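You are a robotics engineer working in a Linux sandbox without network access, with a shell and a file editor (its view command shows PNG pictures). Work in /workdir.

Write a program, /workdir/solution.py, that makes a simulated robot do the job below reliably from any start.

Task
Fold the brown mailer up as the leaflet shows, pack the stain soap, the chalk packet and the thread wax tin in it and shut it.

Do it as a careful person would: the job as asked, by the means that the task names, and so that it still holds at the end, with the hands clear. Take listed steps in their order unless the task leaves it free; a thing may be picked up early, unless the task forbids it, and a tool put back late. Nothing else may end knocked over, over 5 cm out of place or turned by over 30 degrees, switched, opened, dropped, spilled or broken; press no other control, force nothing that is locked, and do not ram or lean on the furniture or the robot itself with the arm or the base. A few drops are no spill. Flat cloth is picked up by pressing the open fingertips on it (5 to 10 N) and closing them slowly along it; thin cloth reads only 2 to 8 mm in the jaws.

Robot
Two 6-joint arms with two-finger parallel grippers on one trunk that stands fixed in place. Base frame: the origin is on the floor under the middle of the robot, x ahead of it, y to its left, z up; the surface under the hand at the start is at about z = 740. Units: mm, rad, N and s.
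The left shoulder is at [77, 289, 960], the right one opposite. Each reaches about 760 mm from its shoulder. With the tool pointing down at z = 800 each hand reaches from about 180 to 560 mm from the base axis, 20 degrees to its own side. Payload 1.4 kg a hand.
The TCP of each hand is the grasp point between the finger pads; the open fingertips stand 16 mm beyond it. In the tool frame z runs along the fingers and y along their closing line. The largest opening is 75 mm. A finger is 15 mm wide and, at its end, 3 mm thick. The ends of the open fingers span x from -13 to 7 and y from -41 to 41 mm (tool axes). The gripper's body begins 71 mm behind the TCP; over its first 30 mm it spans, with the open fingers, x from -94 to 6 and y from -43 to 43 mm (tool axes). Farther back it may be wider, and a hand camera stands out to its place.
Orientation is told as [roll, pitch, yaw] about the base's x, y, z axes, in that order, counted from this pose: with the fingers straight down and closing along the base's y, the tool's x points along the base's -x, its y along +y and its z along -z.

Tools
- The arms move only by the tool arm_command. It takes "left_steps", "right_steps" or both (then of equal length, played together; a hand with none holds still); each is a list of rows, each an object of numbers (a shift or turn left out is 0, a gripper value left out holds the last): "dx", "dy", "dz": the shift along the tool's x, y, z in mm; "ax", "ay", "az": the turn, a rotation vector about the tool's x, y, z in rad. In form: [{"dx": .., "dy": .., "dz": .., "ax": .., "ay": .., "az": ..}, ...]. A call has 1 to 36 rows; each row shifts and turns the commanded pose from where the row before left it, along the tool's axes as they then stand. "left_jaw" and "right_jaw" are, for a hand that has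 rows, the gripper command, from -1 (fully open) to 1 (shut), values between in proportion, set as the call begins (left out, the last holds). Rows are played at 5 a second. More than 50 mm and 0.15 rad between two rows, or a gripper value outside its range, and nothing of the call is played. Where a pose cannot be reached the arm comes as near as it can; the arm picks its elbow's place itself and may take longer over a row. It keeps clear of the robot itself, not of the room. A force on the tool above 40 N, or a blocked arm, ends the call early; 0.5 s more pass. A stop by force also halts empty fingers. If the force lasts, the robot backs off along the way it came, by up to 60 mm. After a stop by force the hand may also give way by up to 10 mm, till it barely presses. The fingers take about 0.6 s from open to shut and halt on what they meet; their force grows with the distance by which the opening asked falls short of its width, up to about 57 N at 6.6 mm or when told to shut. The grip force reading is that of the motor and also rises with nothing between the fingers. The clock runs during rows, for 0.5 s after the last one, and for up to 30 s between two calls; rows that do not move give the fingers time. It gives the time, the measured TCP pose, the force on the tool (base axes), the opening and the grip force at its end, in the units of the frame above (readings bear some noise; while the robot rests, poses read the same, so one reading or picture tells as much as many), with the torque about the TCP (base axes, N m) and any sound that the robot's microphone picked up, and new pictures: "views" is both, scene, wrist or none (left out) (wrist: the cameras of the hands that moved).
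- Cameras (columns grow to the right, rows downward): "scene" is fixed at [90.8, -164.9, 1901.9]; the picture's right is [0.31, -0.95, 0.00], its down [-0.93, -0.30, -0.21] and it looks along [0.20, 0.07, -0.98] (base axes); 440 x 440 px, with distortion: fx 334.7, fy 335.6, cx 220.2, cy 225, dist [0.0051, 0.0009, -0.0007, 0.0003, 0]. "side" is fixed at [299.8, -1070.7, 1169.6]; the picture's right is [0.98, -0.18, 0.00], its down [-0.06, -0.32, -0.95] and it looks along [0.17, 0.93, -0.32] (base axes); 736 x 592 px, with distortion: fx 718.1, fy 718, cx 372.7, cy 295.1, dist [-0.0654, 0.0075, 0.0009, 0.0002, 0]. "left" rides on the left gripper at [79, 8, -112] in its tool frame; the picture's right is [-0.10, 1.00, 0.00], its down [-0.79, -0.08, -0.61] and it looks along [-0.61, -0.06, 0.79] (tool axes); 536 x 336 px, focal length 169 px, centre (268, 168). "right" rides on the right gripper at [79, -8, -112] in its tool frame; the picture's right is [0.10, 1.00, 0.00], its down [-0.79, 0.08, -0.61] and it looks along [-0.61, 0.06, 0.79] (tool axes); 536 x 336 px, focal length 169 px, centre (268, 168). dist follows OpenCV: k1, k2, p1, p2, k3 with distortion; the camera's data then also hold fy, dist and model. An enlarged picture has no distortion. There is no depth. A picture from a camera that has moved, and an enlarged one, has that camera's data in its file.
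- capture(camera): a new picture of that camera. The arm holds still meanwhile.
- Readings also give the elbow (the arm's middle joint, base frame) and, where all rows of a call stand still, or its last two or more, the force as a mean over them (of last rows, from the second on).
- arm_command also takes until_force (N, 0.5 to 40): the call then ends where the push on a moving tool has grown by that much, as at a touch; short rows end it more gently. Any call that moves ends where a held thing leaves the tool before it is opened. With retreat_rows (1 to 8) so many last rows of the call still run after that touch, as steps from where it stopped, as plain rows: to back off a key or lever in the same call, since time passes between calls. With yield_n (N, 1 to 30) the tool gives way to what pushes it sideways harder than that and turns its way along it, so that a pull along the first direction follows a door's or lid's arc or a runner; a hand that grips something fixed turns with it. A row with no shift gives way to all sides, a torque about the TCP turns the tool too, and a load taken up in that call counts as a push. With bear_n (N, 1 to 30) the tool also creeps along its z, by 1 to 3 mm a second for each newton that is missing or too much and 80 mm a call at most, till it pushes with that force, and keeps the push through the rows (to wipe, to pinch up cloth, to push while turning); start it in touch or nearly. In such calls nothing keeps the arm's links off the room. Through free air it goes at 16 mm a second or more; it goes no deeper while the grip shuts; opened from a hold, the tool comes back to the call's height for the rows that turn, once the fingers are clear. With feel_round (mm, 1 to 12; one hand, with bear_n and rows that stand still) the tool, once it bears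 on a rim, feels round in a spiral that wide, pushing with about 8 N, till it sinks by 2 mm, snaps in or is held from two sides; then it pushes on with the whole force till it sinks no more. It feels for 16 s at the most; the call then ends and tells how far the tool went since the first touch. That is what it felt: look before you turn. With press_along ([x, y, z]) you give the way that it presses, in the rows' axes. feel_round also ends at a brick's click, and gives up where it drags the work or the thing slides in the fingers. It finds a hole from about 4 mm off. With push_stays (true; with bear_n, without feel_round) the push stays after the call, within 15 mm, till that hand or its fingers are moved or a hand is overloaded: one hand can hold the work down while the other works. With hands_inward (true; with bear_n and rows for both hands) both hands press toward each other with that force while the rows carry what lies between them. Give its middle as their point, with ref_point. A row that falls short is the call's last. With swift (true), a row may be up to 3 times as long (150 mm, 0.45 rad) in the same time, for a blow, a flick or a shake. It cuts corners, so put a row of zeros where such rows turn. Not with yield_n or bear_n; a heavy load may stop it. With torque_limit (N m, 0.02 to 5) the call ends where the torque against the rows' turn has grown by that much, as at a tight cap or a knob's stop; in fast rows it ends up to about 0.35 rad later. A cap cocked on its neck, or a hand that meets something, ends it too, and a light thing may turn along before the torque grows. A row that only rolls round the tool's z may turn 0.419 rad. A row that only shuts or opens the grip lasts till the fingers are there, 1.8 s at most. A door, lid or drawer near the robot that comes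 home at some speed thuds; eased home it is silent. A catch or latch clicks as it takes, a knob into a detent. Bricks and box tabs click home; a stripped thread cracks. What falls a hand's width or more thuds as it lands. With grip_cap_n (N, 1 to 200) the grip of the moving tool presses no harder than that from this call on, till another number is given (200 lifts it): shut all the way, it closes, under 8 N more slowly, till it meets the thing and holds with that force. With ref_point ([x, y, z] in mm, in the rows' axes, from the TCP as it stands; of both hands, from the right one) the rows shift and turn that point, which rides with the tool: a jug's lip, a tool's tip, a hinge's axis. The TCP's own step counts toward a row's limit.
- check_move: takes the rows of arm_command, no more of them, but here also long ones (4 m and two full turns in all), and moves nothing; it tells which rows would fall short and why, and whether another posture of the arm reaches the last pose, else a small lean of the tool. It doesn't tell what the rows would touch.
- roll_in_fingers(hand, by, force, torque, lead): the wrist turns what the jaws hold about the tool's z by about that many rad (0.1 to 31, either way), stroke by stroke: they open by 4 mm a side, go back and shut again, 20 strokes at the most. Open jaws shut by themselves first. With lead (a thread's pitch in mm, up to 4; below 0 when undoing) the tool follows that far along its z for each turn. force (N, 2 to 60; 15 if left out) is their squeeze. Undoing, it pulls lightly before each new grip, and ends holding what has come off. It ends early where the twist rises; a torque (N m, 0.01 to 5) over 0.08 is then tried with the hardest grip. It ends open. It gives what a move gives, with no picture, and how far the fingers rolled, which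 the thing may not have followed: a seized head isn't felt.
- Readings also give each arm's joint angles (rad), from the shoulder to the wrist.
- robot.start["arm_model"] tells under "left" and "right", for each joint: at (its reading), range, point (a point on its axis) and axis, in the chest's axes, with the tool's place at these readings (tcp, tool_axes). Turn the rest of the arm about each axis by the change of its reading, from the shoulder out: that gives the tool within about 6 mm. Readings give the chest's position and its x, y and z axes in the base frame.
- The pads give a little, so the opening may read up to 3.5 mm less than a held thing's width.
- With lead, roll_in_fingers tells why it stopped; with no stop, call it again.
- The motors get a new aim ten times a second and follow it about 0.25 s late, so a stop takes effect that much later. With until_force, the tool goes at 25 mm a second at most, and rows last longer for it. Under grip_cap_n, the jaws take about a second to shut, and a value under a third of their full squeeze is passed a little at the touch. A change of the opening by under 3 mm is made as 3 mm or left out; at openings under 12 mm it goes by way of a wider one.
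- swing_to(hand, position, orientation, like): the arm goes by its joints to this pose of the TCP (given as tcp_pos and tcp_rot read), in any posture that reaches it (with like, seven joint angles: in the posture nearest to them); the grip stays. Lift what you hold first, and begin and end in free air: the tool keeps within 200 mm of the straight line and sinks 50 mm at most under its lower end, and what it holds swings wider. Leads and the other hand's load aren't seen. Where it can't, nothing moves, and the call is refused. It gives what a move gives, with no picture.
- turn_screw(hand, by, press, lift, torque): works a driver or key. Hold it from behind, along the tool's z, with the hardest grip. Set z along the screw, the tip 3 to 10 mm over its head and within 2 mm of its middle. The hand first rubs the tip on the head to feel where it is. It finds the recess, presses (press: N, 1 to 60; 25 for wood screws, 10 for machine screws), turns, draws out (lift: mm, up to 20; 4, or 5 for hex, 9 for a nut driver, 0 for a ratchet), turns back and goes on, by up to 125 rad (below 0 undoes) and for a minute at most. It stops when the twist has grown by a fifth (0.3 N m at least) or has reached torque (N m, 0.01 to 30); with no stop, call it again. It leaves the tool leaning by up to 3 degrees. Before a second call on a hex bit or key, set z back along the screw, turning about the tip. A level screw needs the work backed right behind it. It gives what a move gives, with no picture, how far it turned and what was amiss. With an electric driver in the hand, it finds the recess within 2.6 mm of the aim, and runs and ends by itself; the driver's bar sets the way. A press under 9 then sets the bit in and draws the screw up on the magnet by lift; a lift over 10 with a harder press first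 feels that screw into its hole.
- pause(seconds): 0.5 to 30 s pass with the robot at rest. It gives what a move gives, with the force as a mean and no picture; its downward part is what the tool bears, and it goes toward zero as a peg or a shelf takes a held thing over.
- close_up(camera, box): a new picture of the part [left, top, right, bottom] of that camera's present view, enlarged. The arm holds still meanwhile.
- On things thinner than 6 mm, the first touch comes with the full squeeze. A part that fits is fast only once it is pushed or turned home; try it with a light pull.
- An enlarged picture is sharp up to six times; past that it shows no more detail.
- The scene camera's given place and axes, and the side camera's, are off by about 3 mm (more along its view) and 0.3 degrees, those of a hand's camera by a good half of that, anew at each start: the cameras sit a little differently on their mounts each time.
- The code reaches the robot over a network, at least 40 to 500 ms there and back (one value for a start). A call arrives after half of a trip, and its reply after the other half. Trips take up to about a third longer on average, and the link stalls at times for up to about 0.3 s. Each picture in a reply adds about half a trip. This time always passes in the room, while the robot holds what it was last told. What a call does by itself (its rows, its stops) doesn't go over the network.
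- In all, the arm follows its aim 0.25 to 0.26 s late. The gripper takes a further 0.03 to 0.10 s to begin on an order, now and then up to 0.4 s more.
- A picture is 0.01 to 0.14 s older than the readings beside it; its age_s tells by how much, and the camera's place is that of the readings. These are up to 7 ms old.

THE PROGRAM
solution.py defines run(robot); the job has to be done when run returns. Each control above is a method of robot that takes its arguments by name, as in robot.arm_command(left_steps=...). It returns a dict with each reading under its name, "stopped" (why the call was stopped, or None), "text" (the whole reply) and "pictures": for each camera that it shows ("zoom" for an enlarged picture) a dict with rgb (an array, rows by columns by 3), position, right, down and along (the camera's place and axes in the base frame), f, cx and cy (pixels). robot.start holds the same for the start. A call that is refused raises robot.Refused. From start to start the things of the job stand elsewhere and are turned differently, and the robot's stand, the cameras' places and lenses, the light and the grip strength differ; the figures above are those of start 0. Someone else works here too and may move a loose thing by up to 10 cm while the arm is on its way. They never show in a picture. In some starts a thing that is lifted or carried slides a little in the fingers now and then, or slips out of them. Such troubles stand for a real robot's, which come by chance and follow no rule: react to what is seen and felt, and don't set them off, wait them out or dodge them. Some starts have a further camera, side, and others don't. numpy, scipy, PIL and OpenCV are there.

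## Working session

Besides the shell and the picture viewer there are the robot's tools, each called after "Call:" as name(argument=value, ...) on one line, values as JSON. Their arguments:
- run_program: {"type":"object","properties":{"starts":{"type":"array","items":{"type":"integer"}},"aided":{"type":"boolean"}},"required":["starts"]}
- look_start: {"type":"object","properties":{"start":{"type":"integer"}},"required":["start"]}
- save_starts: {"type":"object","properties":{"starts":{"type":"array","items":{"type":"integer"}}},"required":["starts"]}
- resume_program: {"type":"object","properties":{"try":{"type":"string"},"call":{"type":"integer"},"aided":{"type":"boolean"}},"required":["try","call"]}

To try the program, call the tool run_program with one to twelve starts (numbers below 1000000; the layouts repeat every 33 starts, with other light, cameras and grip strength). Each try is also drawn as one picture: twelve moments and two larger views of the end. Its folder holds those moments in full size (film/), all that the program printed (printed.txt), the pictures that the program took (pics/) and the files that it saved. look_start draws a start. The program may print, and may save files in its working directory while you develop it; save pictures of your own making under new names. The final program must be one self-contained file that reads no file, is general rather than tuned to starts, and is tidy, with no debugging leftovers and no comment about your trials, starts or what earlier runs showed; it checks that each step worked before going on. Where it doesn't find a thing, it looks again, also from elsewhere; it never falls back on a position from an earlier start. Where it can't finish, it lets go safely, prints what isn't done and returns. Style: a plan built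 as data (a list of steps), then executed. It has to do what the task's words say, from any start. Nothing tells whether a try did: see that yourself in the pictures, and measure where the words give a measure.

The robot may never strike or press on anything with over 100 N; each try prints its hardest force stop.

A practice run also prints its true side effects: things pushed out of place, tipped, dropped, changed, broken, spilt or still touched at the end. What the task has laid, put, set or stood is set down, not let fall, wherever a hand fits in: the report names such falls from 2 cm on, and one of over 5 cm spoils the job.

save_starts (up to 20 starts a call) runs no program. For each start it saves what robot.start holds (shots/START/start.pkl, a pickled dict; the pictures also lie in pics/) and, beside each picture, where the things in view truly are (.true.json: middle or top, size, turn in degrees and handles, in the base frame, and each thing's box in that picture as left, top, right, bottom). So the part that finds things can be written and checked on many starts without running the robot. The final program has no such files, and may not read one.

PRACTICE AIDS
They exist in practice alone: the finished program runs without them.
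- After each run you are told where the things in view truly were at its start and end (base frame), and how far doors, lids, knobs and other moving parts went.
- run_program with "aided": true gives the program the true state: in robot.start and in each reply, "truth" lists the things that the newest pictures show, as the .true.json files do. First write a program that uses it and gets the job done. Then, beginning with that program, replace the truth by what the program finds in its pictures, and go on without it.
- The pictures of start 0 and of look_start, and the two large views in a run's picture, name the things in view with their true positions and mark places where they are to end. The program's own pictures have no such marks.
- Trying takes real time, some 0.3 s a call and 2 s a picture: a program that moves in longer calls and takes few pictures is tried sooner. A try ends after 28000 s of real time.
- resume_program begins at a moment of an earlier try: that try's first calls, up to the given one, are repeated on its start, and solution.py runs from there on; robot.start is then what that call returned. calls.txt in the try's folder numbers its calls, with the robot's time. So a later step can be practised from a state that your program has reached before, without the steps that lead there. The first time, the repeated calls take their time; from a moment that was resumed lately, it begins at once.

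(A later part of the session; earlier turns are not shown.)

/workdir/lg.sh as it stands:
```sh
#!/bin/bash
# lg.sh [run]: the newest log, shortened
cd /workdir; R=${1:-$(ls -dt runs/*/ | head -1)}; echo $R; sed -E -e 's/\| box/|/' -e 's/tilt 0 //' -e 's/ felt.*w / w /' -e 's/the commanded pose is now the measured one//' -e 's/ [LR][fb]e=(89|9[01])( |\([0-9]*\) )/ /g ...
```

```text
truly, at the end (base frame, mm): brown mailer middle [378.0, 12.0, 741.0], turned -92.0 degrees; stain soap middle [380.0, 69.0, 752.0], turned 178.0 degrees; brown mailer inside top [382.0, 12.0, 743.0], turned -92.0 degrees; chalk packet middle [359.0, 11.0, 751.0], turned 178.0 degrees; thread wax tin middle [403.0, -42.0, 751.0], turned 135.0 degrees; brown mailer left wall top middle [381.0, 112.0, 811.0], turned to 90.0 degrees (shut 90.0, open 0.0); brown mailer right wall top middle [375.0, -88.0, 811.0], turned to 89.4 degrees (shut 90.0, open 0.0); brown mailer left front ear middle [347.0, 113.0, 775.0], turned to 89.5 degrees (shut 90.0, open 0.0); brown mailer right front ear middle [341.0, -87.0, 775.0], turned to 89.5 degrees (shut 90.0, open 0.0); brown mailer left outer wall middle [381.0, 115.0, 776.0], turned to 89.6 degrees (shut 90.0, open 0.0); brown mailer left lid wing middle [382.0, 104.0, 782.0], turned to 90.1 degrees (shut 90.0, open 0.0); brown mailer right outer wall middle [375.0, -92.0, 776.0], turned to 89.6 degrees (shut 90.0, open 0.0); brown mailer right lid wing middle [377.0, -80.0, 782.0], turned to 90.2 degrees (shut 90.0, open 0.0); brown mailer left inner wall middle [381.0, 108.0, 777.0], turned to 89.4 degrees (shut 90.0, open 0.0); brown mailer right inner wall middle [376.0, -85.0, 777.0], turned to 90.0 degrees (shut 90.0, open 0.0); brown mailer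 right back ear middle [409.0, -89.0, 774.0], turned to 89.6 degrees (shut 90.0, open 0.0)
truly, parts that move: brown mailer left inner wall turns from 90 (shut) to 0 (open) degrees: 0 at the start, -0.1 to 108.9 on the way, 89.4 at the end; brown mailer left wall top turns from 90 (shut) to 0 (open) degrees: 0 at the start, 0 to 98.7 on the way, 90 at the end; brown mailer left outer wall turns from 90 (shut) to 0 (open) degrees: 0 at the start, -0.1 to 90.4 on the way, 89.6 at the end; brown mailer front wall turns from 90 (shut) to 0 (open) degrees: 0 at the start, -2 to 142.5 on the way, 89.3 at the end; brown mailer right front ear turns from 90 (shut) to 0 (open) degrees: -0 at the start, -16.5 to 154.2 on the way, 89.5 at the end; brown mailer right outer wall turns from 90 (shut) to 0 (open) degrees: 0 at the start, -0.1 to 90.7 on the way, 89.6 at the end; brown mailer left front ear turns from 90 (shut) to 0 (open) degrees: -0 at the start, -16.5 to 156.7 on the way, 89.5 at the end; brown mailer right wall top turns from 90 (shut) to 0 (open) degrees: 0 at the start, -0.6 to 91.7 on the way, 89.4 at the end
Trouble at 'clear the table round the blank': the chalk packet is not between the fingers.
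Trouble at 'fold the right ears in': the right front ear stands at 77 degrees.

start 37: the program ran to its end; ended at 1355 s after 669 calls; force stops 0; side effects: none; picture: runs/120_start37/film.png
truly, at the start (base frame, mm): brown mailer middle [373.0, -85.0, 741.0], turned 43.0 degrees; stain soap middle [427.0, 324.0, 749.0], turned 34.0 degrees; brown mailer inside top [370.0, -82.0, 743.0], turned 43.0 degrees; chalk packet middle [478.0, 156.0, 748.0], turned -163.0 degrees; thread wax tin middle [558.0, -440.0, 748.0], turned 34.0 degrees; brown mailer right lid wing middle [328.0, 135.0, 741.0], turned to 0.0 degrees (shut 90.0, open 0.0); brown mailer right back ear middle [401.0, 71.0, 741.0], turned to 0.0 degrees (shut 90.0, open 0.0); brown mailer lid middle [242.0, 54.0, 741.0], turned to -0.0 degrees (shut 90.0, open 0.0); brown mailer left outer wall middle [272.0, -180.0, 741.0], turned to 0.0 degrees (shut 90.0, open 0.0); brown mailer back wall middle [307.0, -15.0, 741.0], turned to -0.0 degrees (shut 90.0, open 0.0); brown mailer left wall top middle [244.0, -206.0, 741.0], turned to 0.0 degrees (shut 90.0, open 0.0); brown mailer tuck flap middle [180.0, 120.0, 741.0], turned to -0.0 degrees (shut 90.0, open 0.0); brown mailer left back ear middle [215.0, -104.0, 741.0], turned to 0.0 degrees (shut 90.0, open 0.0); brown mailer left front ear middle [345.0, -241.0, 741.0], turned to -0.0 degrees (shut 90.0, open 0.0); brown mailer left inner wall middle [217.0, -231.0, 741.0], turned to 0.0 degrees (shut 90.0, open 0.0); brown mailer front wall middle [438.0, -155.0, 741.0], turned to 0.0 degrees (shut 90.0, open 0.0)
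truly, at the end (base frame, mm): brown mailer middle [382.0, 14.0, 741.0], turned -90.0 degrees; stain soap middle [390.0, 69.0, 752.0], turned -2.0 degrees; brown mailer inside top [386.0, 14.0, 743.0], turned -90.0 degrees; chalk packet middle [359.0, 12.0, 751.0], turned -179.0 degrees; thread wax tin middle [413.0, -39.0, 751.0], turned 50.0 degrees; brown mailer left wall top middle [381.0, 114.0, 811.0], turned to 90.1 degrees (shut 90.0, open 0.0); brown mailer right wall top middle [382.0, -86.0, 811.0], turned to 90.2 degrees (shut 90.0, open 0.0); brown mailer left front ear middle [347.0, 114.0, 775.0], turned to 89.5 degrees (shut 90.0, open 0.0); brown mailer left outer wall middle [381.0, 117.0, 776.0], turned to 89.6 degrees (shut 90.0, open 0.0); brown mailer left lid wing middle [383.0, 105.0, 782.0], turned to 91.1 degrees (shut 90.0, open 0.0); brown mailer left inner wall middle [381.0, 110.0, 777.0], turned to 89.3 degrees (shut 90.0, open 0.0); brown mailer right front ear middle [348.0, -86.0, 775.0], turned to 89.5 degrees (shut 90.0, open 0.0); brown mailer right outer wall middle [382.0, -90.0, 776.0], turned to 89.6 degrees (shut 90.0, open 0.0); brown mailer right lid wing middle [383.0, -78.0, 782.0], turned to 91.0 degrees (shut 90.0, open 0.0); brown mailer left back ear middle [415.0, 114.0, 774.0], turned to 89.6 degrees (shut 90.0, open 0.0); brown mailer right inner wall middle [382.0, -82.0, 776.0], turned to 89.2 degrees (shut 90.0, open 0.0)
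truly, parts that move: brown mailer right lid wing turns from 90 (shut) to 0 (open) degrees: 0 at the start, 0 to 168.4 on the way, 91 at the end; brown mailer right back ear turns from 90 (shut) to 0 (open) degrees: 0 at the start, -21.1 to 151 on the way, 89.6 at the end; brown mailer lid turns from 90 (shut) to 0 (open) degrees: -0 at the start, -12.2 to 91.4 on the way, 91.3 at the end; brown mailer left outer wall turns from 90 (shut) to 0 (open) degrees: 0 at the start, -0.1 to 90.4 on the way, 89.6 at the end; brown mailer back wall turns from 90 (shut) to 0 (open) degrees: -0 at the start, -0.1 to 145.2 on the way, 90.8 at the end; brown mailer left wall top turns from 90 (shut) to 0 (open) degrees: 0 at the start, 0 to 98.5 on the way, 90.1 at the end; brown mailer tuck flap turns from 90 (shut) to 0 (open) degrees: -0 at the start, -0.2 to 121 on the way, 88.3 at the end; brown mailer left back ear turns from 90 (shut) to 0 (open) degrees: 0 at the start, -21.1 to 153.2 on the way, 89.6 at the end

start 39: the program ran to its end; ended at 1088 s after 633 calls; force stops 0; side effects: none; picture: runs/120_start39/film.png
truly, at the start (base frame, mm): brown mailer middle [452.0, -28.0, 741.0], turned -61.0 degrees; stain soap middle [403.0, 330.0, 749.0], turned 48.0 degrees; brown mailer inside top [455.0, -26.0, 743.0], turned -61.0 degrees; chalk packet middle [503.0, 390.0, 748.0], turned 120.0 degrees; thread wax tin middle [458.0, -347.0, 748.0], turned -39.0 degrees; brown mailer right front ear middle [432.0, -186.0, 741.0], turned to -0.0 degrees (shut 90.0, open 0.0); brown mailer right inner wall middle [556.0, -214.0, 741.0], turned to 0.0 degrees (shut 90.0, open 0.0); brown mailer left inner wall middle [348.0, 158.0, 741.0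], turned to 0.0 degrees (shut 90.0, open 0.0); brown mailer right wall top middle [538.0, -182.0, 741.0], turned to 0.0 degrees (shut 90.0, open 0.0)
truly, at the end (base frame, mm): brown mailer middle [381.0, -9.0, 741.0], turned -85.0 degrees; stain soap middle [377.0, 49.0, 752.0], turned 2.0 degrees; brown mailer inside top [385.0, -9.0, 743.0], turned -85.0 degrees; chalk packet middle [359.0, -13.0, 751.0], turned 95.0 degrees; thread wax tin middle [418.0, -63.0, 751.0], turned -28.0 degrees; brown mailer left wall top middle [372.0, 90.0, 810.0], turned to 92.7 degrees (shut 90.0, open 0.0); brown mailer right wall top middle [390.0, -109.0, 811.0], turned to 89.2 degrees (shut 90.0, open 0.0); brown mailer right front ear middle [355.0, -112.0, 775.0], turned to 89.5 degrees (shut 90.0, open 0.0); brown mailer left front ear middle [338.0, 87.0, 775.0], turned to 89.5 degrees (shut 90.0, open 0.0); brown mailer left outer wall middle [371.0, 94.0, 776.0], turned to 89.6 degrees (shut 90.0, open 0.0); brown mailer left lid wing middle [373.0, 82.0, 782.0], turned to 90.1 degrees (shut 90.0, open 0.0); brown mailer right outer wall middle [390.0, -112.0, 776.0], turned to 89.6 degrees (shut 90.0, open 0.0); brown mailer right lid wing middle [390.0, -100.0, 782.0], turned to 91.2 degrees (shut 90.0, open 0.0); brown mailer left inner wall middle [372.0, 87.0, 776.0], turned to 86.7 degrees (shut 90.0, open 0.0); brown mailer right inner wall middle [389.0, -105.0, 777.0], turned to 90.2 degrees (shut 90.0, open 0.0); brown mailer left back ear middle [405.0, 93.0, 774.0], turned to 89.6 degrees (shut 90.0, open 0.0)
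truly, parts that move: brown mailer right front ear turns from 90 (shut) to 0 (open) degrees: -0 at the start, -14 to 153 on the way, 89.5 at the end; brown mailer right inner wall turns from 90 (shut) to 0 (open) degrees: 0 at the start, -0.1 to 111.7 on the way, 90.2 at the end; brown mailer left inner wall turns from 90 (shut) to 0 (open) degrees: 0 at the start, -0.1 to 111.1 on the way, 86.7 at the end; brown mailer right wall top turns from 90 (shut) to 0 (open) degrees: 0 at the start, -0.5 to 91.9 on the way, 89.2 at the end; brown mailer left wall top turns from 90 (shut) to 0 (open) degrees: 0 at the start, 0 to 98.6 on the way, 92.7 at the end; brown mailer left outer wall turns from 90 (shut) to 0 (open) degrees: 0 at the start, -0.1 to 90.4 on the way, 89.6 at the end; brown mailer left back ear turns from 90 (shut) to 0 (open) degrees: 0 at the start, -22.8 to 154.4 on the way, 89.6 at the end; brown mailer left front ear turns from 90 (shut) to 0 (open) degrees: -0 at the start, -14 to 153.3 on the way, 89.5 at the end

start 40: the program ran to its end; ended at 1309 s after 772 calls; force stops 0; side effects: none; picture: runs/120_start40/film.png
truly, at the start (base frame, mm): brown mailer middle [486.0, 77.0, 741.0], turned -136.0 degrees; stain soap middle [474.0, 332.0, 749.0], turned 1.0 degrees; brown mailer inside top [489.0, 74.0, 743.0], turned -136.0 degrees; chalk packet middle [742.0, 310.0, 748.0], turned 130.0 degrees; thread wax tin middle [441.0, -304.0, 748.0], turned -101.0 degrees; brown mailer right inner wall middle [332.0, -71.0, 741.0], turned to 0.0 degrees (shut 90.0, open 0.0); brown mailer right wall top middle [359.0, -45.0, 741.0], turned to 0.0 degrees (shut 90.0, open 0.0); brown mailer right outer wall middle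 [387.0, -19.0, 741.0], turned to 0.0 degrees (shut 90.0, open 0.0); brown mailer right front ear middle [329.0, 57.0, 741.0], turned to -0.0 degrees (shut 90.0, open 0.0); brown mailer right back ear middle [460.0, -80.0, 741.0], turned to 0.0 degrees (shut 90.0, open 0.0); brown mailer front wall middle [420.0, 146.0, 741.0], turned to 0.0 degrees (shut 90.0, open 0.0); brown mailer right lid wing middle [533.0, -143.0, 741.0], turned to 0.0 degrees (shut 90.0, open 0.0); brown mailer back wall middle [553.0, 7.0, 741.0], turned to -0.0 degrees (shut 90.0, open 0.0); brown mailer lid middle [618.0, -61.0, 741.0], turned to -0.0 degrees (shut 90.0, open 0.0)
truly, at the end (base frame, mm): brown mailer middle [372.0, -6.0, 741.0], turned -91.0 degrees; stain soap middle [371.0, 52.0, 752.0], turned -3.0 degrees; brown mailer inside top [376.0, -6.0, 743.0], turned -91.0 degrees; chalk packet middle [348.0, -8.0, 751.0], turned 89.0 degrees; thread wax tin middle [396.0, -61.0, 751.0], turned 132.0 degrees; brown mailer left wall top middle [373.0, 94.0, 811.0], turned to 90.1 degrees (shut 90.0, open 0.0); brown mailer right wall top middle [371.0, -106.0, 811.0], turned to 89.6 degrees (shut 90.0, open 0.0); brown mailer left front ear middle [339.0, 94.0, 775.0], turned to 89.5 degrees (shut 90.0, open 0.0); brown mailer right front ear middle [337.0, -106.0, 775.0], turned to 89.5 degrees (shut 90.0, open 0.0); brown mailer left outer wall middle [373.0, 97.0, 776.0], turned to 89.6 degrees (shut 90.0, open 0.0); brown mailer left lid wing middle [374.0, 86.0, 782.0], turned to 89.9 degrees (shut 90.0, open 0.0); brown mailer right outer wall middle [371.0, -110.0, 776.0], turned to 89.6 degrees (shut 90.0, open 0.0); brown mailer left inner wall middle [373.0, 90.0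, 777.0], turned to 89.3 degrees (shut 90.0, open 0.0); brown mailer right lid wing middle [372.0, -99.0, 782.0], turned to 89.4 degrees (shut 90.0, open 0.0); brown mailer right inner wall middle [371.0, -103.0, 777.0], turned to 89.8 degrees (shut 90.0, open 0.0); brown mailer left back ear middle [407.0, 94.0, 774.0], turned to 89.6 degrees (shut 90.0, open 0.0)
truly, parts that move: brown mailer right inner wall turns from 90 (shut) to 0 (open) degrees: 0 at the start, -0.1 to 116.8 on the way, 89.8 at the end; brown mailer right wall top turns from 90 (shut) to 0 (open) degrees: 0 at the start, -0.4 to 91.3 on the way, 89.6 at the end; brown mailer right outer wall turns from 90 (shut) to 0 (open) degrees: 0 at the start, -0.1 to 90.8 on the way, 89.6 at the end; brown mailer right front ear turns from 90 (shut) to 0 (open) degrees: -0 at the start, -12 to 157.4 on the way, 89.5 at the end; brown mailer right back ear turns from 90 (shut) to 0 (open) degrees: 0 at the start, -21.6 to 154.9 on the way, 89.6 at the end; brown mailer front wall turns from 90 (shut) to 0 (open) degrees: 0 at the start, -0.8 to 140.8 on the way, 89.4 at the end; brown mailer right lid wing turns from 90 (shut) to 0 (open) degrees: 0 at the start, 0 to 168.2 on the way, 89.4 at the end; brown mailer back wall turns from 90 (shut) to 0 (open) degrees: -0 at the start, -0.1 to 145.4 on the way, 90.8 at the end
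Trouble at 'fold the right ears in': the right front ear stands at 72 degrees.
Trouble at 'pack the chalk packet': the chalk packet is not between the fingers.
Trouble at 'pack the thread wax tin': the thread wax tin is not between the fingers.

start 41: the program ran to its end; ended at 1375 s after 717 calls; force stops 0; side effects: none; picture: runs/120_start41/film.png
truly, at the start (base frame, mm): brown mailer middle [464.0, 85.0, 741.0], turned -173.0 degrees; stain soap middle [312.0, 346.0, 749.0], turned 93.0 degrees; brown mailer inside top [464.0, 81.0, 743.0], turned -173.0 degrees; chalk packet middle [407.0, 336.0, 748.0], turned 89.0 degrees; thread wax tin middle [413.0, -359.0, 748.0], turned 96.0 degrees; brown mailer right back ear middle [348.0, -24.0, 741.0], turned to 0.0 degrees (shut 90.0, open 0.0); brown mailer right inner wall middle [252.0, 60.0, 741.0], turned to 0.0 degrees (shut 90.0, open 0.0); brown mailer right wall top middle [289.0, 65.0, 741.0], turned to 0.0 degrees (shut 90.0, open 0.0); brown mailer right outer wall middle [327.0, 69.0, 741.0], turned to 0.0 degrees (shut 90.0, open 0.0); brown mailer right lid wing middle [369.0, -118.0, 741.0], turned to 0.0 degrees (shut 90.0, open 0.0); brown mailer right front ear middle [326.0, 164.0, 741.0], turned to -0.0 degrees (shut 90.0, open 0.0); brown mailer front wall middle [453.0, 180.0, 741.0], turned to 0.0 degrees (shut 90.0, open 0.0); brown mailer back wall middle [475.0, -10.0, 741.0], turned to -0.0 degrees (shut 90.0, open 0.0); brown mailer lid middle [486.0, -104.0, 741.0], turned to -0.0 degrees (shut 90.0, open 0.0); brown mailer tuck flap middle [497.0, -194.0, 741.0], turned to -0.0 degrees (shut 90.0, open 0.0); brown mailer left front ear middle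 [579.0, 194.0, 741.0], turned to -0.0 degrees (shut 90.0, open 0.0)
truly, at the end (base frame, mm): brown mailer middle [384.0, -4.0, 741.0], turned -87.0 degrees; stain soap middle [384.0, 55.0, 752.0], turned -1.0 degrees; brown mailer inside top [388.0, -4.0, 743.0], turned -87.0 degrees; chalk packet middle [365.0, -6.0, 751.0], turned 93.0 degrees; thread wax tin middle [419.0, -58.0, 751.0], turned 106.0 degrees; brown mailer left wall top middle [378.0, 96.0, 811.0], turned to 90.0 degrees (shut 90.0, open 0.0); brown mailer right wall top middle [389.0, -104.0, 811.0], turned to 88.9 degrees (shut 90.0, open 0.0); brown mailer left front ear middle [344.0, 94.0, 775.0], turned to 89.6 degrees (shut 90.0, open 0.0); brown mailer left outer wall middle [378.0, 99.0, 776.0], turned to 89.6 degrees (shut 90.0, open 0.0); brown mailer right front ear middle [355.0, -106.0, 775.0], turned to 89.5 degrees (shut 90.0, open 0.0); brown mailer left lid wing middle [380.0, 86.0, 782.0], turned to 92.6 degrees (shut 90.0, open 0.0); brown mailer left inner wall middle [379.0, 92.0, 777.0], turned to 89.4 degrees (shut 90.0, open 0.0); brown mailer right outer wall middle [390.0, -108.0, 776.0], turned to 89.6 degrees (shut 90.0, open 0.0); brown mailer right lid wing middle [390.0, -96.0, 782.0], turned to 90.0 degrees (shut 90.0, open 0.0); brown mailer right inner wall middle [389.0, -101.0, 777.0], turned to 90.5 degrees (shut 90.0, open 0.0); brown mailer left back ear middle [412.0, 98.0, 774.0], turned to 89.6 degrees (shut 90.0, open 0.0)
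truly, parts that move: brown mailer right back ear turns from 90 (shut) to 0 (open) degrees: 0 at the start, -23.3 to 150.5 on the way, 89.6 at the end; brown mailer right inner wall turns from 90 (shut) to 0 (open) degrees: 0 at the start, 0 to 110.3 on the way, 90.5 at the end; brown mailer right wall top turns from 90 (shut) to 0 (open) degrees: 0 at the start, -0.5 to 95 on the way, 88.9 at the end; brown mailer right outer wall turns from 90 (shut) to 0 (open) degrees: 0 at the start, -0.1 to 90.6 on the way, 89.6 at the end; brown mailer right lid wing turns from 90 (shut) to 0 (open) degrees: 0 at the start, 0 to 168.6 on the way, 90 at the end; brown mailer right front ear turns from 90 (shut) to 0 (open) degrees: -0 at the start, -12.6 to 154.7 on the way, 89.5 at the end; brown mailer front wall turns from 90 (shut) to 0 (open) degrees: 0 at the start, 0 to 141 on the way, 89.3 at the end; brown mailer back wall turns from 90 (shut) to 0 (open) degrees: -0 at the start, -0.1 to 146.1 on the way, 91 at the end
Trouble at 'fold the left ears in': the left front ear stands at 74 degrees.

start 44: the program ran to its end; ended at 1344 s after 665 calls; force stops 0; side effects: none; picture: runs/120_start44/film.png
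truly, at the start (base frame, mm): brown mailer middle [386.0, 27.0, 741.0], turned -90.0 degrees; stain soap middle [674.0, 365.0, 749.0], turned -121.0 degrees; brown mailer inside top [390.0, 27.0, 743.0], turned -90.0 degrees; chalk packet middle [663.0, 255.0, 748.0], turned 104.0 degrees; thread wax tin middle [617.0, -275.0, 748.0], turned -91.0 degrees; brown mailer right front ear middle [291.0, -100.0, 741.0], turned to -0.0 degrees (shut 90.0, open 0.0); brown mailer right outer wall middle [385.0, -111.0, 741.0], turned to 0.0 degrees (shut 90.0, open 0.0); brown mailer right wall top middle [385.0, -149.0, 741.0], turned to 0.0 degrees (shut 90.0, open 0.0); brown mailer right inner wall middle [385.0, -186.0, 741.0], turned to 0.0 degrees (shut 90.0, open 0.0); brown mailer front wall middle [290.0, 27.0, 741.0], turned to 0.0 degrees (shut 90.0, open 0.0); brown mailer left front ear middle [292.0, 155.0, 741.0], turned to -0.0 degrees (shut 90.0, open 0.0); brown mailer right back ear middle [480.0, -101.0, 741.0], turned to 0.0 degrees (shut 90.0, open 0.0); brown mailer left outer wall middle [386.0, 165.0, 741.0], turned to 0.0 degrees (shut 90.0, open 0.0); brown mailer left wall top middle [387.0, 203.0, 741.0], turned to 0.0 degrees (shut 90.0, open 0.0); brown mailer left inner wall middle [387.0, 240.0, 741.0], turned to 0.0 degrees (shut 90.0, open 0.0); brown mailer back wall middle [482.0, 27.0, 741.0], turned to -0.0 degrees (shut 90.0, open 0.0)
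truly, at the end (base frame, mm): brown mailer middle [378.0, 10.0, 741.0], turned -91.0 degrees; stain soap middle [385.0, 69.0, 752.0], turned 177.0 degrees; brown mailer inside top [382.0, 10.0, 743.0], turned -91.0 degrees; chalk packet middle [359.0, 9.0, 751.0], turned 89.0 degrees; thread wax tin middle [411.0, -47.0, 751.0], turned -95.0 degrees; brown mailer left wall top middle [380.0, 110.0, 810.0], turned to 92.4 degrees (shut 90.0, open 0.0); brown mailer right wall top middle [377.0, -90.0, 811.0], turned to 89.6 degrees (shut 90.0, open 0.0); brown mailer left front ear middle [346.0, 110.0, 775.0], turned to 89.5 degrees (shut 90.0, open 0.0); brown mailer left outer wall middle [380.0, 113.0, 776.0], turned to 89.6 degrees (shut 90.0, open 0.0); brown mailer left lid wing middle [381.0, 101.0, 782.0], turned to 91.2 degrees (shut 90.0, open 0.0); brown mailer left inner wall middle [380.0, 106.0, 776.0], turned to 87.0 degrees (shut 90.0, open 0.0); brown mailer right front ear middle [343.0, -90.0, 775.0], turned to 89.5 degrees (shut 90.0, open 0.0); brown mailer right outer wall middle [377.0, -94.0, 776.0], turned to 89.6 degrees (shut 90.0, open 0.0); brown mailer right lid wing middle [378.0, -82.0, 782.0], turned to 90.7 degrees (shut 90.0, open 0.0); brown mailer right inner wall middle [377.0, -86.0, 777.0], turned to 89.8 degrees (shut 90.0, open 0.0); brown mailer left back ear middle [413.0, 110.0, 774.0], turned to 89.6 degrees (shut 90.0, open 0.0)
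truly, parts that move: brown mailer right front ear turns from 90 (shut) to 0 (open) degrees: -0 at the start, -14.6 to 154.3 on the way, 89.5 at the end; brown mailer right outer wall turns from 90 (shut) to 0 (open) degrees: 0 at the start, -0.1 to 90.5 on the way, 89.6 at the end; brown mailer right wall top turns from 90 (shut) to 0 (open) degrees: 0 at the start, -0.5 to 91.7 on the way, 89.6 at the end; brown mailer right inner wall turns from 90 (shut) to 0 (open) degrees: 0 at the start, -0.3 to 110.8 on the way, 89.8 at the end; brown mailer front wall turns from 90 (shut) to 0 (open) degrees: 0 at the start, 0 to 142 on the way, 89.4 at the end; brown mailer left front ear turns from 90 (shut) to 0 (open) degrees: -0 at the start, -14.6 to 151.7 on the way, 89.5 at the end; brown mailer right back ear turns from 90 (shut) to 0 (open) degrees: 0 at the start, -20.7 to 145.8 on the way, 89.6 at the end; brown mailer left outer wall turns from 90 (shut) to 0 (open) degrees: 0 at the start, -0.1 to 90.4 on the way, 89.6 at the end

start 33: the program ran to its end; ended at 1220 s after 688 calls; force stops 0; side effects: none; picture: runs/120_start33/film.png
truly, at the start (base frame, mm): brown mailer middle [279.0, -58.0, 741.0], turned -91.0 degrees; stain soap middle [239.0, 310.0, 749.0], turned 39.0 degrees; brown mailer inside top [283.0, -59.0, 743.0], turned -91.0 degrees; chalk packet middle [567.0, 89.0, 748.0], turned -180.0 degrees; thread wax tin middle [414.0, -346.0, 748.0], turned 39.0 degrees; brown mailer right back ear middle [371.0, -188.0, 741.0], turned to 0.0 degrees (shut 90.0, open 0.0); brown mailer right outer wall middle [276.0, -196.0, 741.0], turned to 0.0 degrees (shut 90.0, open 0.0); brown mailer right wall top middle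 [275.0, -234.0, 741.0], turned to 0.0 degrees (shut 90.0, open 0.0); brown mailer right lid wing middle [467.0, -181.0, 741.0], turned to 0.0 degrees (shut 90.0, open 0.0); brown mailer right inner wall middle [274.0, -271.0, 741.0], turned to 0.0 degrees (shut 90.0, open 0.0); brown mailer back wall middle [375.0, -61.0, 741.0], turned to -0.0 degrees (shut 90.0, open 0.0); brown mailer left wall top middle [284.0, 117.0, 741.0], turned to 0.0 degrees (shut 90.0, open 0.0); brown mailer left outer wall middle [283.0, 80.0, 741.0], turned to 0.0 degrees (shut 90.0, open 0.0); brown mailer left inner wall middle [285.0, 155.0, 741.0], turned to 0.0 degrees (shut 90.0, open 0.0); brown mailer right front ear middle [181.0, -184.0, 741.0], turned to -0.0 degrees (shut 90.0, open 0.0); brown mailer lid middle [470.0, -63.0, 741.0], turned to -0.0 degrees (shut 90.0, open 0.0)
truly, at the end (base frame, mm): brown mailer middle [385.0, 3.0, 741.0], turned -86.0 degrees; stain soap middle [384.0, 60.0, 752.0], turned 3.0 degrees; brown mailer inside top [389.0, 3.0, 743.0], turned -86.0 degrees; chalk packet middle [365.0, 2.0, 751.0], turned -176.0 degrees; thread wax tin middle [417.0, -51.0, 751.0], turned 50.0 degrees; brown mailer left wall top middle [378.0, 103.0, 810.0], turned to 90.9 degrees (shut 90.0, open 0.0); brown mailer right wall top middle [393.0, -97.0, 810.0], turned to 90.4 degrees (shut 90.0, open 0.0); brown mailer left front ear middle [344.0, 100.0, 775.0], turned to 89.5 degrees (shut 90.0, open 0.0); brown mailer right front ear middle [359.0, -99.0, 775.0], turned to 89.5 degrees (shut 90.0, open 0.0); brown mailer left outer wall middle [377.0, 106.0, 776.0], turned to 89.6 degrees (shut 90.0, open 0.0); brown mailer left lid wing middle [380.0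, 95.0, 782.0], turned to 90.4 degrees (shut 90.0, open 0.0); brown mailer left inner wall middle [378.0, 99.0, 776.0], turned to 88.5 degrees (shut 90.0, open 0.0); brown mailer right outer wall middle [393.0, -100.0, 776.0], turned to 89.6 degrees (shut 90.0, open 0.0); brown mailer right lid wing middle [393.0, -89.0, 782.0], turned to 90.0 degrees (shut 90.0, open 0.0); brown mailer right inner wall middle [393.0, -93.0, 776.0], turned to 89.0 degrees (shut 90.0, open 0.0); brown mailer left back ear middle [411.0, 105.0, 774.0], turned to 89.6 degrees (shut 90.0, open 0.0)
truly, parts that move: brown mailer right back ear turns from 90 (shut) to 0 (open) degrees: 0 at the start, -20.4 to 151.7 on the way, 89.6 at the end; brown mailer right outer wall turns from 90 (shut) to 0 (open) degrees: 0 at the start, -0.1 to 90.4 on the way, 89.6 at the end; brown mailer right wall top turns from 90 (shut) to 0 (open) degrees: 0 at the start, -0.5 to 92.9 on the way, 90.4 at the end; brown mailer right lid wing turns from 90 (shut) to 0 (open) degrees: 0 at the start, 0 to 168.1 on the way, 90 at the end; brown mailer right inner wall turns from 90 (shut) to 0 (open) degrees: 0 at the start, 0 to 112.5 on the way, 89 at the end; brown mailer back wall turns from 90 (shut) to 0 (open) degrees: -0 at the start, -0.1 to 145 on the way, 90.8 at the end; brown mailer left wall top turns from 90 (shut) to 0 (open) degrees: 0 at the start, 0 to 98.4 on the way, 90.9 at the end; brown mailer left outer wall turns from 90 (shut) to 0 (open) degrees: 0 at the start, -0.1 to 90.4 on the way, 89.6 at the end

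start 43: the program ran to its end; ended at 1340 s after 686 calls; force stops 1, the hardest at 40 N; side effects: none; picture: runs/120_start43/film.png
truly, at the start (base frame, mm): brown mailer middle [356.0, -152.0, 741.0], turned -81.0 degrees; stain soap middle [274.0, 190.0, 749.0], turned -127.0 degrees; brown mailer inside top [360.0, -152.0, 743.0], turned -81.0 degrees; chalk packet middle [461.0, 257.0, 748.0], turned -2.0 degrees; thread wax tin middle [445.0, -458.0, 748.0], turned -133.0 degrees; brown mailer left inner wall middle [322.0, 58.0, 741.0], turned to 0.0 degrees (shut 90.0, open 0.0); brown mailer left wall top middle [328.0, 21.0, 741.0], turned to 0.0 degrees (shut 90.0, open 0.0); brown mailer front wall middle [261.0, -167.0, 741.0], turned to 0.0 degrees (shut 90.0, open 0.0); brown mailer right outer wall middle [378.0, -289.0, 741.0], turned to 0.0 degrees (shut 90.0, open 0.0); brown mailer right front ear middle [282.0, -293.0, 741.0], turned to -0.0 degrees (shut 90.0, open 0.0); brown mailer left outer wall middle [334.0, -16.0, 741.0], turned to 0.0 degrees (shut 90.0, open 0.0); brown mailer right wall top middle [384.0, -326.0, 741.0], turned to 0.0 degrees (shut 90.0, open 0.0); brown mailer back wall middle [451.0, -137.0, 741.0], turned to -0.0 degrees (shut 90.0, open 0.0); brown mailer right back ear middle [469.0, -263.0, 741.0], turned to 0.0 degrees (shut 90.0, open 0.0); brown mailer left back ear middle [429.0, -11.0, 741.0], turned to 0.0 degrees (shut 90.0, open 0.0); brown mailer left front ear middle [242.0, -41.0, 741.0], turned to -0.0 degrees (shut 90.0, open 0.0)
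truly, at the end (base frame, mm): brown mailer middle [383.0, -3.0, 741.0], turned -86.0 degrees; stain soap middle [385.0, 53.0, 752.0], turned 180.0 degrees; brown mailer inside top [387.0, -3.0, 743.0], turned -86.0 degrees; chalk packet middle [368.0, -3.0, 751.0], turned 3.0 degrees; thread wax tin middle [420.0, -56.0, 751.0], turned -110.0 degrees; brown mailer left wall top middle [377.0, 97.0, 810.0], turned to 90.4 degrees (shut 90.0, open 0.0); brown mailer right wall top middle [389.0, -103.0, 810.0], turned to 90.7 degrees (shut 90.0, open 0.0); brown mailer left front ear middle [343.0, 94.0, 775.0], turned to 89.7 degrees (shut 90.0, open 0.0); brown mailer right front ear middle [355.0, -106.0, 775.0], turned to 89.5 degrees (shut 90.0, open 0.0); brown mailer left outer wall middle [376.0, 100.0, 776.0], turned to 89.6 degrees (shut 90.0, open 0.0); brown mailer left lid wing middle [379.0, 87.0, 782.0], turned to 93.3 degrees (shut 90.0, open 0.0); brown mailer left inner wall middle [377.0, 93.0, 776.0], turned to 89.0 degrees (shut 90.0, open 0.0); brown mailer right outer wall middle [390.0, -107.0, 776.0], turned to 89.6 degrees (shut 90.0, open 0.0); brown mailer right lid wing middle [390.0, -95.0, 782.0], turned to 90.7 degrees (shut 90.0, open 0.0); brown mailer right inner wall middle [389.0, -100.0, 776.0], turned to 88.7 degrees (shut 90.0, open 0.0); brown mailer left back ear middle [410.0, 99.0, 774.0], turned to 89.6 degrees (shut 90.0, open 0.0)
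truly, parts that move: brown mailer left inner wall turns from 90 (shut) to 0 (open) degrees: 0 at the start, -0.1 to 109.6 on the way, 89 at the end; brown mailer left wall top turns from 90 (shut) to 0 (open) degrees: 0 at the start, 0 to 98.8 on the way, 90.4 at the end; brown mailer front wall turns from 90 (shut) to 0 (open) degrees: 0 at the start, -1.1 to 143.1 on the way, 89.4 at the end; brown mailer right outer wall turns from 90 (shut) to 0 (open) degrees: 0 at the start, -0.1 to 90.4 on the way, 89.6 at the end; brown mailer right front ear turns from 90 (shut) to 0 (open) degrees: -0 at the start, -18.3 to 151.3 on the way, 89.5 at the end; brown mailer left outer wall turns from 90 (shut) to 0 (open) degrees: 0 at the start, -0.1 to 90.4 on the way, 89.6 at the end; brown mailer right wall top turns from 90 (shut) to 0 (open) degrees: 0 at the start, -0.5 to 98.7 on the way, 90.7 at the end; brown mailer back wall turns from 90 (shut) to 0 (open) degrees: -0 at the start, -0.1 to 146.3 on the way, 90.7 at the end
Trouble at 'roll the right side wall in': an arm was stopped in row 2 (right hand): the force on the tool passed its limit at 40 N (the readings are from after the stop).

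start 46: the program ran to its end; ended at 1234 s after 719 calls; force stops 1, the hardest at 40 N; side effects: none; picture: runs/120_start46/film.png
truly, at the start (base frame, mm): brown mailer middle [575.0, 57.0, 741.0], turned 74.0 degrees; stain soap middle [492.0, 430.0, 749.0], turned -114.0 degrees; brown mailer inside top [571.0, 59.0, 743.0], turned 74.0 degrees; chalk packet middle [411.0, 336.0, 748.0], turned 73.0 degrees; thread wax tin middle [502.0, -341.0, 748.0], turned -134.0 degrees; brown mailer tuck flap middle [305.0, 136.0, 741.0], turned to -0.0 degrees (shut 90.0, open 0.0); brown mailer left lid wing middle [359.0, -3.0, 741.0], turned to 0.0 degrees (shut 90.0, open 0.0); brown mailer right lid wing middle [424.0, 224.0, 741.0], turned to 0.0 degrees (shut 90.0, open 0.0); brown mailer lid middle [392.0, 110.0, 741.0], turned to -0.0 degrees (shut 90.0, open 0.0); brown mailer left back ear middle [448.0, -39.0, 741.0], turned to 0.0 degrees (shut 90.0, open 0.0); brown mailer right back ear middle [519.0, 206.0, 741.0], turned to 0.0 degrees (shut 90.0, open 0.0); brown mailer back wall middle [482.0, 84.0, 741.0], turned to -0.0 degrees (shut 90.0, open 0.0); brown mailer left inner wall middle [515.0, -147.0, 741.0], turned to 0.0 degrees (shut 90.0, open 0.0); brown mailer left wall top middle [526.0, -111.0, 741.0], turned to 0.0 degrees (shut 90.0, open 0.0); brown mailer left outer wall middle [536.0, -75.0, 741.0], turned to 0.0 degrees (shut 90.0, open 0.0); brown mailer right outer wall middle [613.0, 190.0, 741.0], turned to 0.0 degrees (shut 90.0, open 0.0)
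truly, at the end (base frame, mm): brown mailer middle [373.0, 7.0, 741.0], turned -90.0 degrees; stain soap middle [373.0, 66.0, 752.0], turned 174.0 degrees; brown mailer inside top [377.0, 7.0, 743.0], turned -90.0 degrees; chalk packet middle [350.0, 6.0, 751.0], turned 89.0 degrees; thread wax tin middle [403.0, -48.0, 751.0], turned -128.0 degrees; brown mailer left wall top middle [373.0, 107.0, 811.0], turned to 89.7 degrees (shut 90.0, open 0.0); brown mailer right wall top middle [373.0, -93.0, 811.0], turned to 89.2 degrees (shut 90.0, open 0.0); brown mailer left front ear middle [339.0, 107.0, 775.0], turned to 89.5 degrees (shut 90.0, open 0.0); brown mailer right front ear middle [339.0, -93.0, 775.0], turned to 89.5 degrees (shut 90.0, open 0.0); brown mailer left outer wall middle [373.0, 111.0, 776.0], turned to 89.6 degrees (shut 90.0, open 0.0); brown mailer left lid wing middle [374.0, 99.0, 782.0], turned to 90.1 degrees (shut 90.0, open 0.0); brown mailer right outer wall middle [373.0, -96.0, 776.0], turned to 89.6 degrees (shut 90.0, open 0.0); brown mailer right lid wing middle [374.0, -85.0, 782.0], turned to 90.3 degrees (shut 90.0, open 0.0); brown mailer left inner wall middle [373.0, 104.0, 777.0], turned to 89.7 degrees (shut 90.0, open 0.0); brown mailer right inner wall middle [373.0, -89.0, 777.0], turned to 90.2 degrees (shut 90.0, open 0.0); brown mailer left back ear middle [406.0, 107.0, 774.0], turned to 89.6 degrees (shut 90.0, open 0.0)
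truly, parts that move: brown mailer tuck flap turns from 90 (shut) to 0 (open) degrees: -0 at the start, -0.1 to 120.9 on the way, 88.1 at the end; brown mailer left lid wing turns from 90 (shut) to 0 (open) degrees: 0 at the start, 0 to 168.8 on the way, 90.1 at the end; brown mailer right lid wing turns from 90 (shut) to 0 (open) degrees: 0 at the start, 0 to 169.2 on the way, 90.3 at the end; brown mailer lid turns from 90 (shut) to 0 (open) degrees: -0 at the start, -11.6 to 91.5 on the way, 91.5 at the end; brown mailer left back ear turns from 90 (shut) to 0 (open) degrees: 0 at the start, -21.3 to 165.3 on the way, 89.6 at the end; brown mailer right back ear turns from 90 (shut) to 0 (open) degrees: 0 at the start, -21.3 to 150.5 on the way, 89.6 at the end; brown mailer back wall turns from 90 (shut) to 0 (open) degrees: -0 at the start, -0 to 145.3 on the way, 90.7 at the end; brown mailer left inner wall turns from 90 (shut) to 0 (open) degrees: 0 at the start, -0.1 to 110.1 on the way, 89.7 at the end
Trouble at 'fold the left ears in': the left front ear stands at 74 degrees.
Trouble at 'roll the left side wall in': an arm was stopped in row 2 (left hand): the force on the tool passed its limit at 40 N (the readings are from after the stop).

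start 45: the program ran to its end; ended at 1381 s after 689 calls; force stops 0; side effects: none; picture: runs/120_start45/film.png
truly, at the start (base frame, mm): brown mailer middle [311.0, -117.0, 741.0], turned -88.0 degrees; stain soap middle [429.0, 141.0, 749.0], turned 67.0 degrees; brown mailer inside top [315.0, -116.0, 743.0], turned -88.0 degrees; chalk packet middle [594.0, 304.0, 748.0], turned -32.0 degrees; thread wax tin middle [523.0, -338.0, 748.0], turned -7.0 degrees; brown mailer back wall middle [407.0, -113.0, 741.0], turned to -0.0 degrees (shut 90.0, open 0.0); brown mailer right outer wall middle [317.0, -255.0, 741.0], turned to 0.0 degrees (shut 90.0, open 0.0); brown mailer right back ear middle [411.0, -240.0, 741.0], turned to 0.0 degrees (shut 90.0, open 0.0); brown mailer right wall top middle [319.0, -292.0, 741.0], turned to 0.0 degrees (shut 90.0, open 0.0); brown mailer left inner wall middle [302.0, 96.0, 741.0], turned to 0.0 degrees (shut 90.0, open 0.0); brown mailer front wall middle [216.0, -121.0, 741.0], turned to 0.0 degrees (shut 90.0, open 0.0); brown mailer left wall top middle [304.0, 59.0, 741.0], turned to 0.0 degrees (shut 90.0, open 0.0); brown mailer right front ear middle [222.0, -248.0, 741.0], turned to -0.0 degrees (shut 90.0, open 0.0); brown mailer lid middle [502.0, -109.0, 741.0], turned to -0.0 degrees (shut 90.0, open 0.0); brown mailer right inner wall middle [320.0, -330.0, 741.0], turned to 0.0 degrees (shut 90.0, open 0.0); brown mailer left outer wall middle [306.0, 21.0, 741.0], turned to 0.0 degrees (shut 90.0, open 0.0)
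truly, at the end (base frame, mm): brown mailer middle [388.0, -3.0, 741.0], turned -84.0 degrees; stain soap middle [391.0, 54.0, 752.0], turned -176.0 degrees; brown mailer inside top [392.0, -3.0, 743.0], turned -84.0 degrees; chalk packet middle [371.0, -5.0, 751.0], turned 5.0 degrees; thread wax tin middle [423.0, -52.0, 751.0], turned 3.0 degrees; brown mailer left wall top middle [378.0, 97.0, 810.0], turned to 93.2 degrees (shut 90.0, open 0.0); brown mailer right wall top middle [398.0, -103.0, 811.0], turned to 88.7 degrees (shut 90.0, open 0.0); brown mailer right front ear middle [363.0, -106.0, 775.0], turned to 89.5 degrees (shut 90.0, open 0.0); brown mailer left front ear middle [344.0, 93.0, 775.0], turned to 89.8 degrees (shut 90.0, open 0.0); brown mailer left outer wall middle [377.0, 100.0, 776.0], turned to 89.6 degrees (shut 90.0, open 0.0); brown mailer left lid wing middle [379.0, 88.0, 782.0], turned to 90.8 degrees (shut 90.0, open 0.0); brown mailer left inner wall middle [378.0, 93.0, 776.0], turned to 86.2 degrees (shut 90.0, open 0.0); brown mailer right outer wall middle [398.0, -106.0, 776.0], turned to 89.6 degrees (shut 90.0, open 0.0); brown mailer right lid wing middle [398.0, -95.0, 782.0], turned to 90.0 degrees (shut 90.0, open 0.0); brown mailer right inner wall middle [397.0, -99.0, 777.0], turned to 90.7 degrees (shut 90.0, open 0.0); brown mailer left back ear middle [411.0, 100.0, 774.0], turned to 90.0 degrees (shut 90.0, open 0.0)
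truly, parts that move: brown mailer back wall turns from 90 (shut) to 0 (open) degrees: -0 at the start, -0.1 to 145.1 on the way, 91.1 at the end; brown mailer right outer wall turns from 90 (shut) to 0 (open) degrees: 0 at the start, -0.1 to 90.4 on the way, 89.6 at the end; brown mailer right back ear turns from 90 (shut) to 0 (open) degrees: 0 at the start, -20.7 to 156 on the way, 89.6 at the end; brown mailer right wall top turns from 90 (shut) to 0 (open) degrees: 0 at the start, -0.6 to 91.7 on the way, 88.7 at the end; brown mailer left inner wall turns from 90 (shut) to 0 (open) degrees: 0 at the start, -0.3 to 107.8 on the way, 86.2 at the end; brown mailer front wall turns from 90 (shut) to 0 (open) degrees: 0 at the start, -1 to 143.4 on the way, 89.3 at the end; brown mailer left wall top turns from 90 (shut) to 0 (open) degrees: 0 at the start, 0 to 98.5 on the way, 93.2 at the end; brown mailer right front ear turns from 90 (shut) to 0 (open) degrees: -0 at the start, -19.2 to 149.6 on the way, 89.5 at the end
Trouble at 'fold the left ears in': the left front ear stands at 75 degrees.
```

```bash
cd /workdir && N=60 ./lg.sh runs/120_start34 | head -50; cat src/35_find.py; cat src/25_items.py; ls runs/120_start34/pics | head -60 | tr '\n' ' '
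```

```text
runs/120_start34
    [116] right thread wax tin: None true 185 -411 748 y98 t0
    [120] scene thread wax tin: None true 185 -411 748 y98 t0
    [121] left thread wax tin: None true 185 -411 748 y98 t0
    [122] right thread wax tin: None true 185 -411 748 y98 t0
[122] TROUBLE in clear_table : <run_path>.Failed: the thread wax tin is not to be seen @ ['clear_table:1369', 'spot_item:1222']
     l tip [ 126.4 -197.7  258.5] miss [ 2.4 -2.3 -1.5] read [-4.   1.7  2.6] w 74.5
     r tip [ 41.4  48.8 260.3] miss [ 1.9 -1.6  0.3] read [-0.8 -1.7  1.8] w 74.9
[124] trouble:  | 360 -90 161 err -6.2 -5.1 0.0
[128] clear_table:  | 360 -90 161 err -6.2 -5.1 0.0
    [129] scene thread wax tin: None true 185 -411 748 y98 t0
    [130] left thread wax tin: None true 185 -411 748 y98 t0
    [131] right thread wax tin: None true 185 -411 748 y98 t0
    [135] scene thread wax tin: None true 185 -411 748 y98 t0
    [136] left thread wax tin: None true 185 -411 748 y98 t0
    [137] right thread wax tin: None true 185 -411 748 y98 t0
    [141] scene thread wax tin: None true 185 -411 748 y98 t0
    [142] left thread wax tin: None true 185 -411 748 y98 t0
    [143] right thread wax tin: None true 185 -411 748 y98 t0
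    [147] scene thread wax tin: None true 185 -411 748 y98 t0
    [148] left thread wax tin: None true 185 -411 748 y98 t0
    [149] right thread wax tin: None true 185 -411 748 y98 t0
[149] TROUBLE in clear_table : <run_path>.Failed: the thread wax tin is not to be seen @ ['clear_table:1369', 'spot_item:1222']
     l tip [ 125.3 -195.5  260.5] miss [ 1.2 -0.1  0.5] read [-2.7  1.   1.5] w 74.5
     r tip [ 40.3  50.7 260.4] miss [0.8 0.2 0.4] read [-2.  -4.2  3.1] w 74.9
[151] trouble:  | 360 -90 161 err -6.2 -5.1 0.0
[155] clear_table:  | 360 -90 161 err -6.2 -5.1 0.0
    [156] scene thread wax tin: None true 185 -411 748 y98 t0
    [157] left thread wax tin: None true 185 -411 748 y98 t0
    [158] right thread wax tin: None true 185 -411 748 y98 t0
    [162] scene thread wax tin: None true 185 -411 748 y98 t0
    [163] left thread wax tin: None true 185 -411 748 y98 t0
    [164] right thread wax tin: None true 185 -411 748 y98 t0
    [168] scene thread wax tin: None true 185 -411 748 y98 t0
    [169] left thread wax tin: None true 185 -411 748 y98 t0
    [170] right thread wax tin: None true 185 -411 748 y98 t0
    [174] scene thread wax tin: None true 185 -411 748 y98 t0
    [175] left thread wax tin: None true 185 -411 748 y98 t0
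    [176] right thread wax tin: None true 185 -411 748 y98 t0
[176] TROUBLE in clear_table : <run_path>.Failed: the thread wax tin is not to be seen @ ['clear_table:1369', 'spot_item:1222']
     l tip [ 125.6 -196.3  259.9] miss [ 1.5 -0.9 -0.1] read [-3.8  1.6  2.4] w 74.5
     r tip [ 41.4  51.6 260.8] miss [1.9 1.1 0.8] read [-2.3 -3.8  2.9] w 74.9
[178] trouble:  | 360 -90 161 err -6.2 -5.1 0.0
[182] clear_table:  | 360 -90 161 err -6.2 -5.1 0.0
    [183] scene thread wax tin: None true 185 -411 748 y98 t0
    [184] left thread wax tin: None true 185 -411 748 y98 t0
    [185] right thread wax tin: None true 185 -411 748 y98 t0
    [189] scene thread wax tin: None true 185 -411 748 y98 t0
    [190] left thread wax tin: None true 185 -411 748 y98 t0
    [191] right thread wax tin: None true 185 -411 748 y98 t0


def item_from_outline(item, hull, eye):
    """The pose of a thing whose picture, laid on the plane of its top, has this outline; and the error in size."""
    yaw = cv2.minAreaRect(hull.astype(np.float32))[2]
    spread = (eye[2] - TABLE) / (eye[2] - TABLE - item.height)
    fits = []
    for yaw in (yaw, yaw + 90):
        middle, error = np.zeros(2), 0
        for axis, size in zip(turn(Z, yaw)[:2, :2].T, (item.length, item.width)):
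            low, high, foot = (hull @ axis).min(), (hull @ axis).max(), eye[:2] @ axis
            if foot < low:
                place, low = high - size / 2, foot + (low - foot) * spread
            elif foot > high:
                place, high = low + size / 2, foot + (high - foot) * spread
            else:
                place = (low + high) / 2
            middle, error = middle + place * axis, error + (high - low - size) ** 2
        fits.append((on_table(*middle, yaw), np.sqrt(error)))
    return min(fits, key=lambda fit: fit[1])


def find_item(view, item, low, high, tolerance=16):
    """The pose of a thing that lies flat between two corners, or None."""
    plan = TableMap(view, TABLE + item.height, 1.0, low, high)
    red, blue = chroma(plan.rgb)
    mask = (red > item.red[0]) & (red < item.red[1]) & (blue > item.blue[0]) & (blue < item.blue[1]) & plan.seen
    mask = cv2.morphologyEx(mask.astype(np.uint8), cv2.MORPH_OPEN, np.ones((5, 5), np.uint8))
    mask = cv2.morphologyEx(mask, cv2.MORPH_CLOSE, np.ones((11, 11), np.uint8))
    white = (np.abs(red) < 0.1) & (np.abs(blue) < 0.12) & (plan.rgb[..., 1] > 140)
    found = [(None, tolerance)]
    for contour in cv2.findContours(mask, cv2.RETR_EXTERNAL, cv2.CHAIN_APPROX_SIMPLE)[0]:
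        hull = cv2.convexHull(contour)
        ring = np.zeros_like(mask)
        if cv2.contourArea(hull) > 900 and white[cv2.polylines(ring, [hull], True, 1, 14) > mask].mean() < 0.35:
            found.append(item_from_outline(item, hull[:, 0, ::-1] + plan.low, view.pose.p))
    return min(found, key=lambda fit: fit[1])[0]


class Table:
    """The cloth's extent, and how far each place is from the robot's column and from what stands at the back."""

    def __init__(self, view, blank):
        self.plan = plan = TableMap(view, TABLE, 5.0, (-100, -800), (1100, 800))
        cloth = is_cloth(plan.rgb) & plan.seen
        xs, ys = plan.points[cloth.sum(1) > 25, 0, 0], plan.points[0, cloth.sum(0) > 25, 1]
        if not (len(xs) and len(ys)):
            raise Failed("the table is not in the picture")
        self.low, self.high = vec(xs[0], ys[0]), vec(xs[-1], ys[-1])
        card = cv2.dilate(view.sample(view.project(plan.points), silhouette(view, panel_poses(blank, {}))), np.ones((7, 7))) > 0
        behind = (plan.points[..., 0] > self.low[0] + 330) & (self.inset(plan.points) > 10)
        taken = cv2.morphologyEx((plan.seen & behind & ~cloth & ~card).astype(np.uint8), cv2.MORPH_OPEN, np.ones((4, 4)))
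        _, labels, stats, _ = cv2.connectedComponentsWithStats(taken)
        taken = (taken > 0) & (stats[labels, cv2.CC_STAT_AREA] * plan.cell ** 2 > 6000)
        taken |= np.linalg.norm(plan.points[..., :2], axis=-1) < 100
        self.distances = cv2.distanceTransform((~taken).astype(np.uint8), cv2.DIST_L2, 5) * plan.cell

    def inset(self, points):
        """How far points lie inside the table's edges."""
        return np.minimum(points[..., :2] - self.low, self.high - points[..., :2]).min(-1)

    def room(self, points):
        cells = np.clip(np.round(self.plan.cells(points)), 0, np.array(self.distances.shape[::-1]) - 1).astype(int)
        return self.distances[cells[..., 1], cells[..., 0]]


# ---------------------------------------------------------------- the things to pack
# A thing's frame lies under its middle with x along its length. Colours are ranges of the log ratios of red and
# of blue to green. It is set down at `spot` in the mailer's frame, by a hand that leans and rolls clear of the walls.

Item = namedtuple("Item", "name length width height red blue spot lean roll")

SOAP = Item("stain soap", 72, 46, 18, (-0.34, 0.0), (-1.0, -0.33), (-55, 4), 30, 18)
CHALK = Item("chalk packet", 56, 50, 17, (-1.5, -0.2), (0.22, 1.5), (3, -16), 21, 0)
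TIN = Item("thread wax tin", 52, 52, 17, (0.55, 2.5), (-0.5, 0.3), (57, 24), 38, -20)
ITEMS = (SOAP, CHALK, TIN)


def gap_to(item, pose, points):
    """How far points lie outside a thing's footprint."""
    d = np.abs(pose.inverse()(points)[..., :2])
    if item.length == item.width:
        return np.linalg.norm(d, axis=-1) - item.width / 2
    d = d - vec(item.length, item.width) / 2
    return np.linalg.norm(np.maximum(d, 0), axis=-1) + np.minimum(d.max(-1), 0)
000_left.json 000_left.png 000_right.json 000_right.png 000_scene.json 000_scene.png 000_side.json 000_side.png 005_scene.json 005_scene.png 006_zoom.json 006_zoom.png 009_left.json 009_left.png 011_left.json 011_left.png 014_left.json 014_left.png 017_left.json 017_left.png 019_left.json 019_left.png 022_left.json 022_left.png 025_left.json 025_left.png 030_zoom.json 030_zoom.png 032_right.json 032_right.png 035_right.json 035_right.png 037_right.json 037_right.png 040_right.json 040_right.png 042_right.json 042_right.png 045_right.json 045_right.png 048_right.json 048_right.png 053_zoom.json 053_zoom.png 056_left.json 056_left.png 073_left.json 073_left.png 079_right.json 079_right.png 087_zoom.json 087_zoom.png 088_zoom.json 088_zoom.png 095_zoom.json 095_zoom.png 096_scene.json 096_scene.png 097_left.json 097_left.png 
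```

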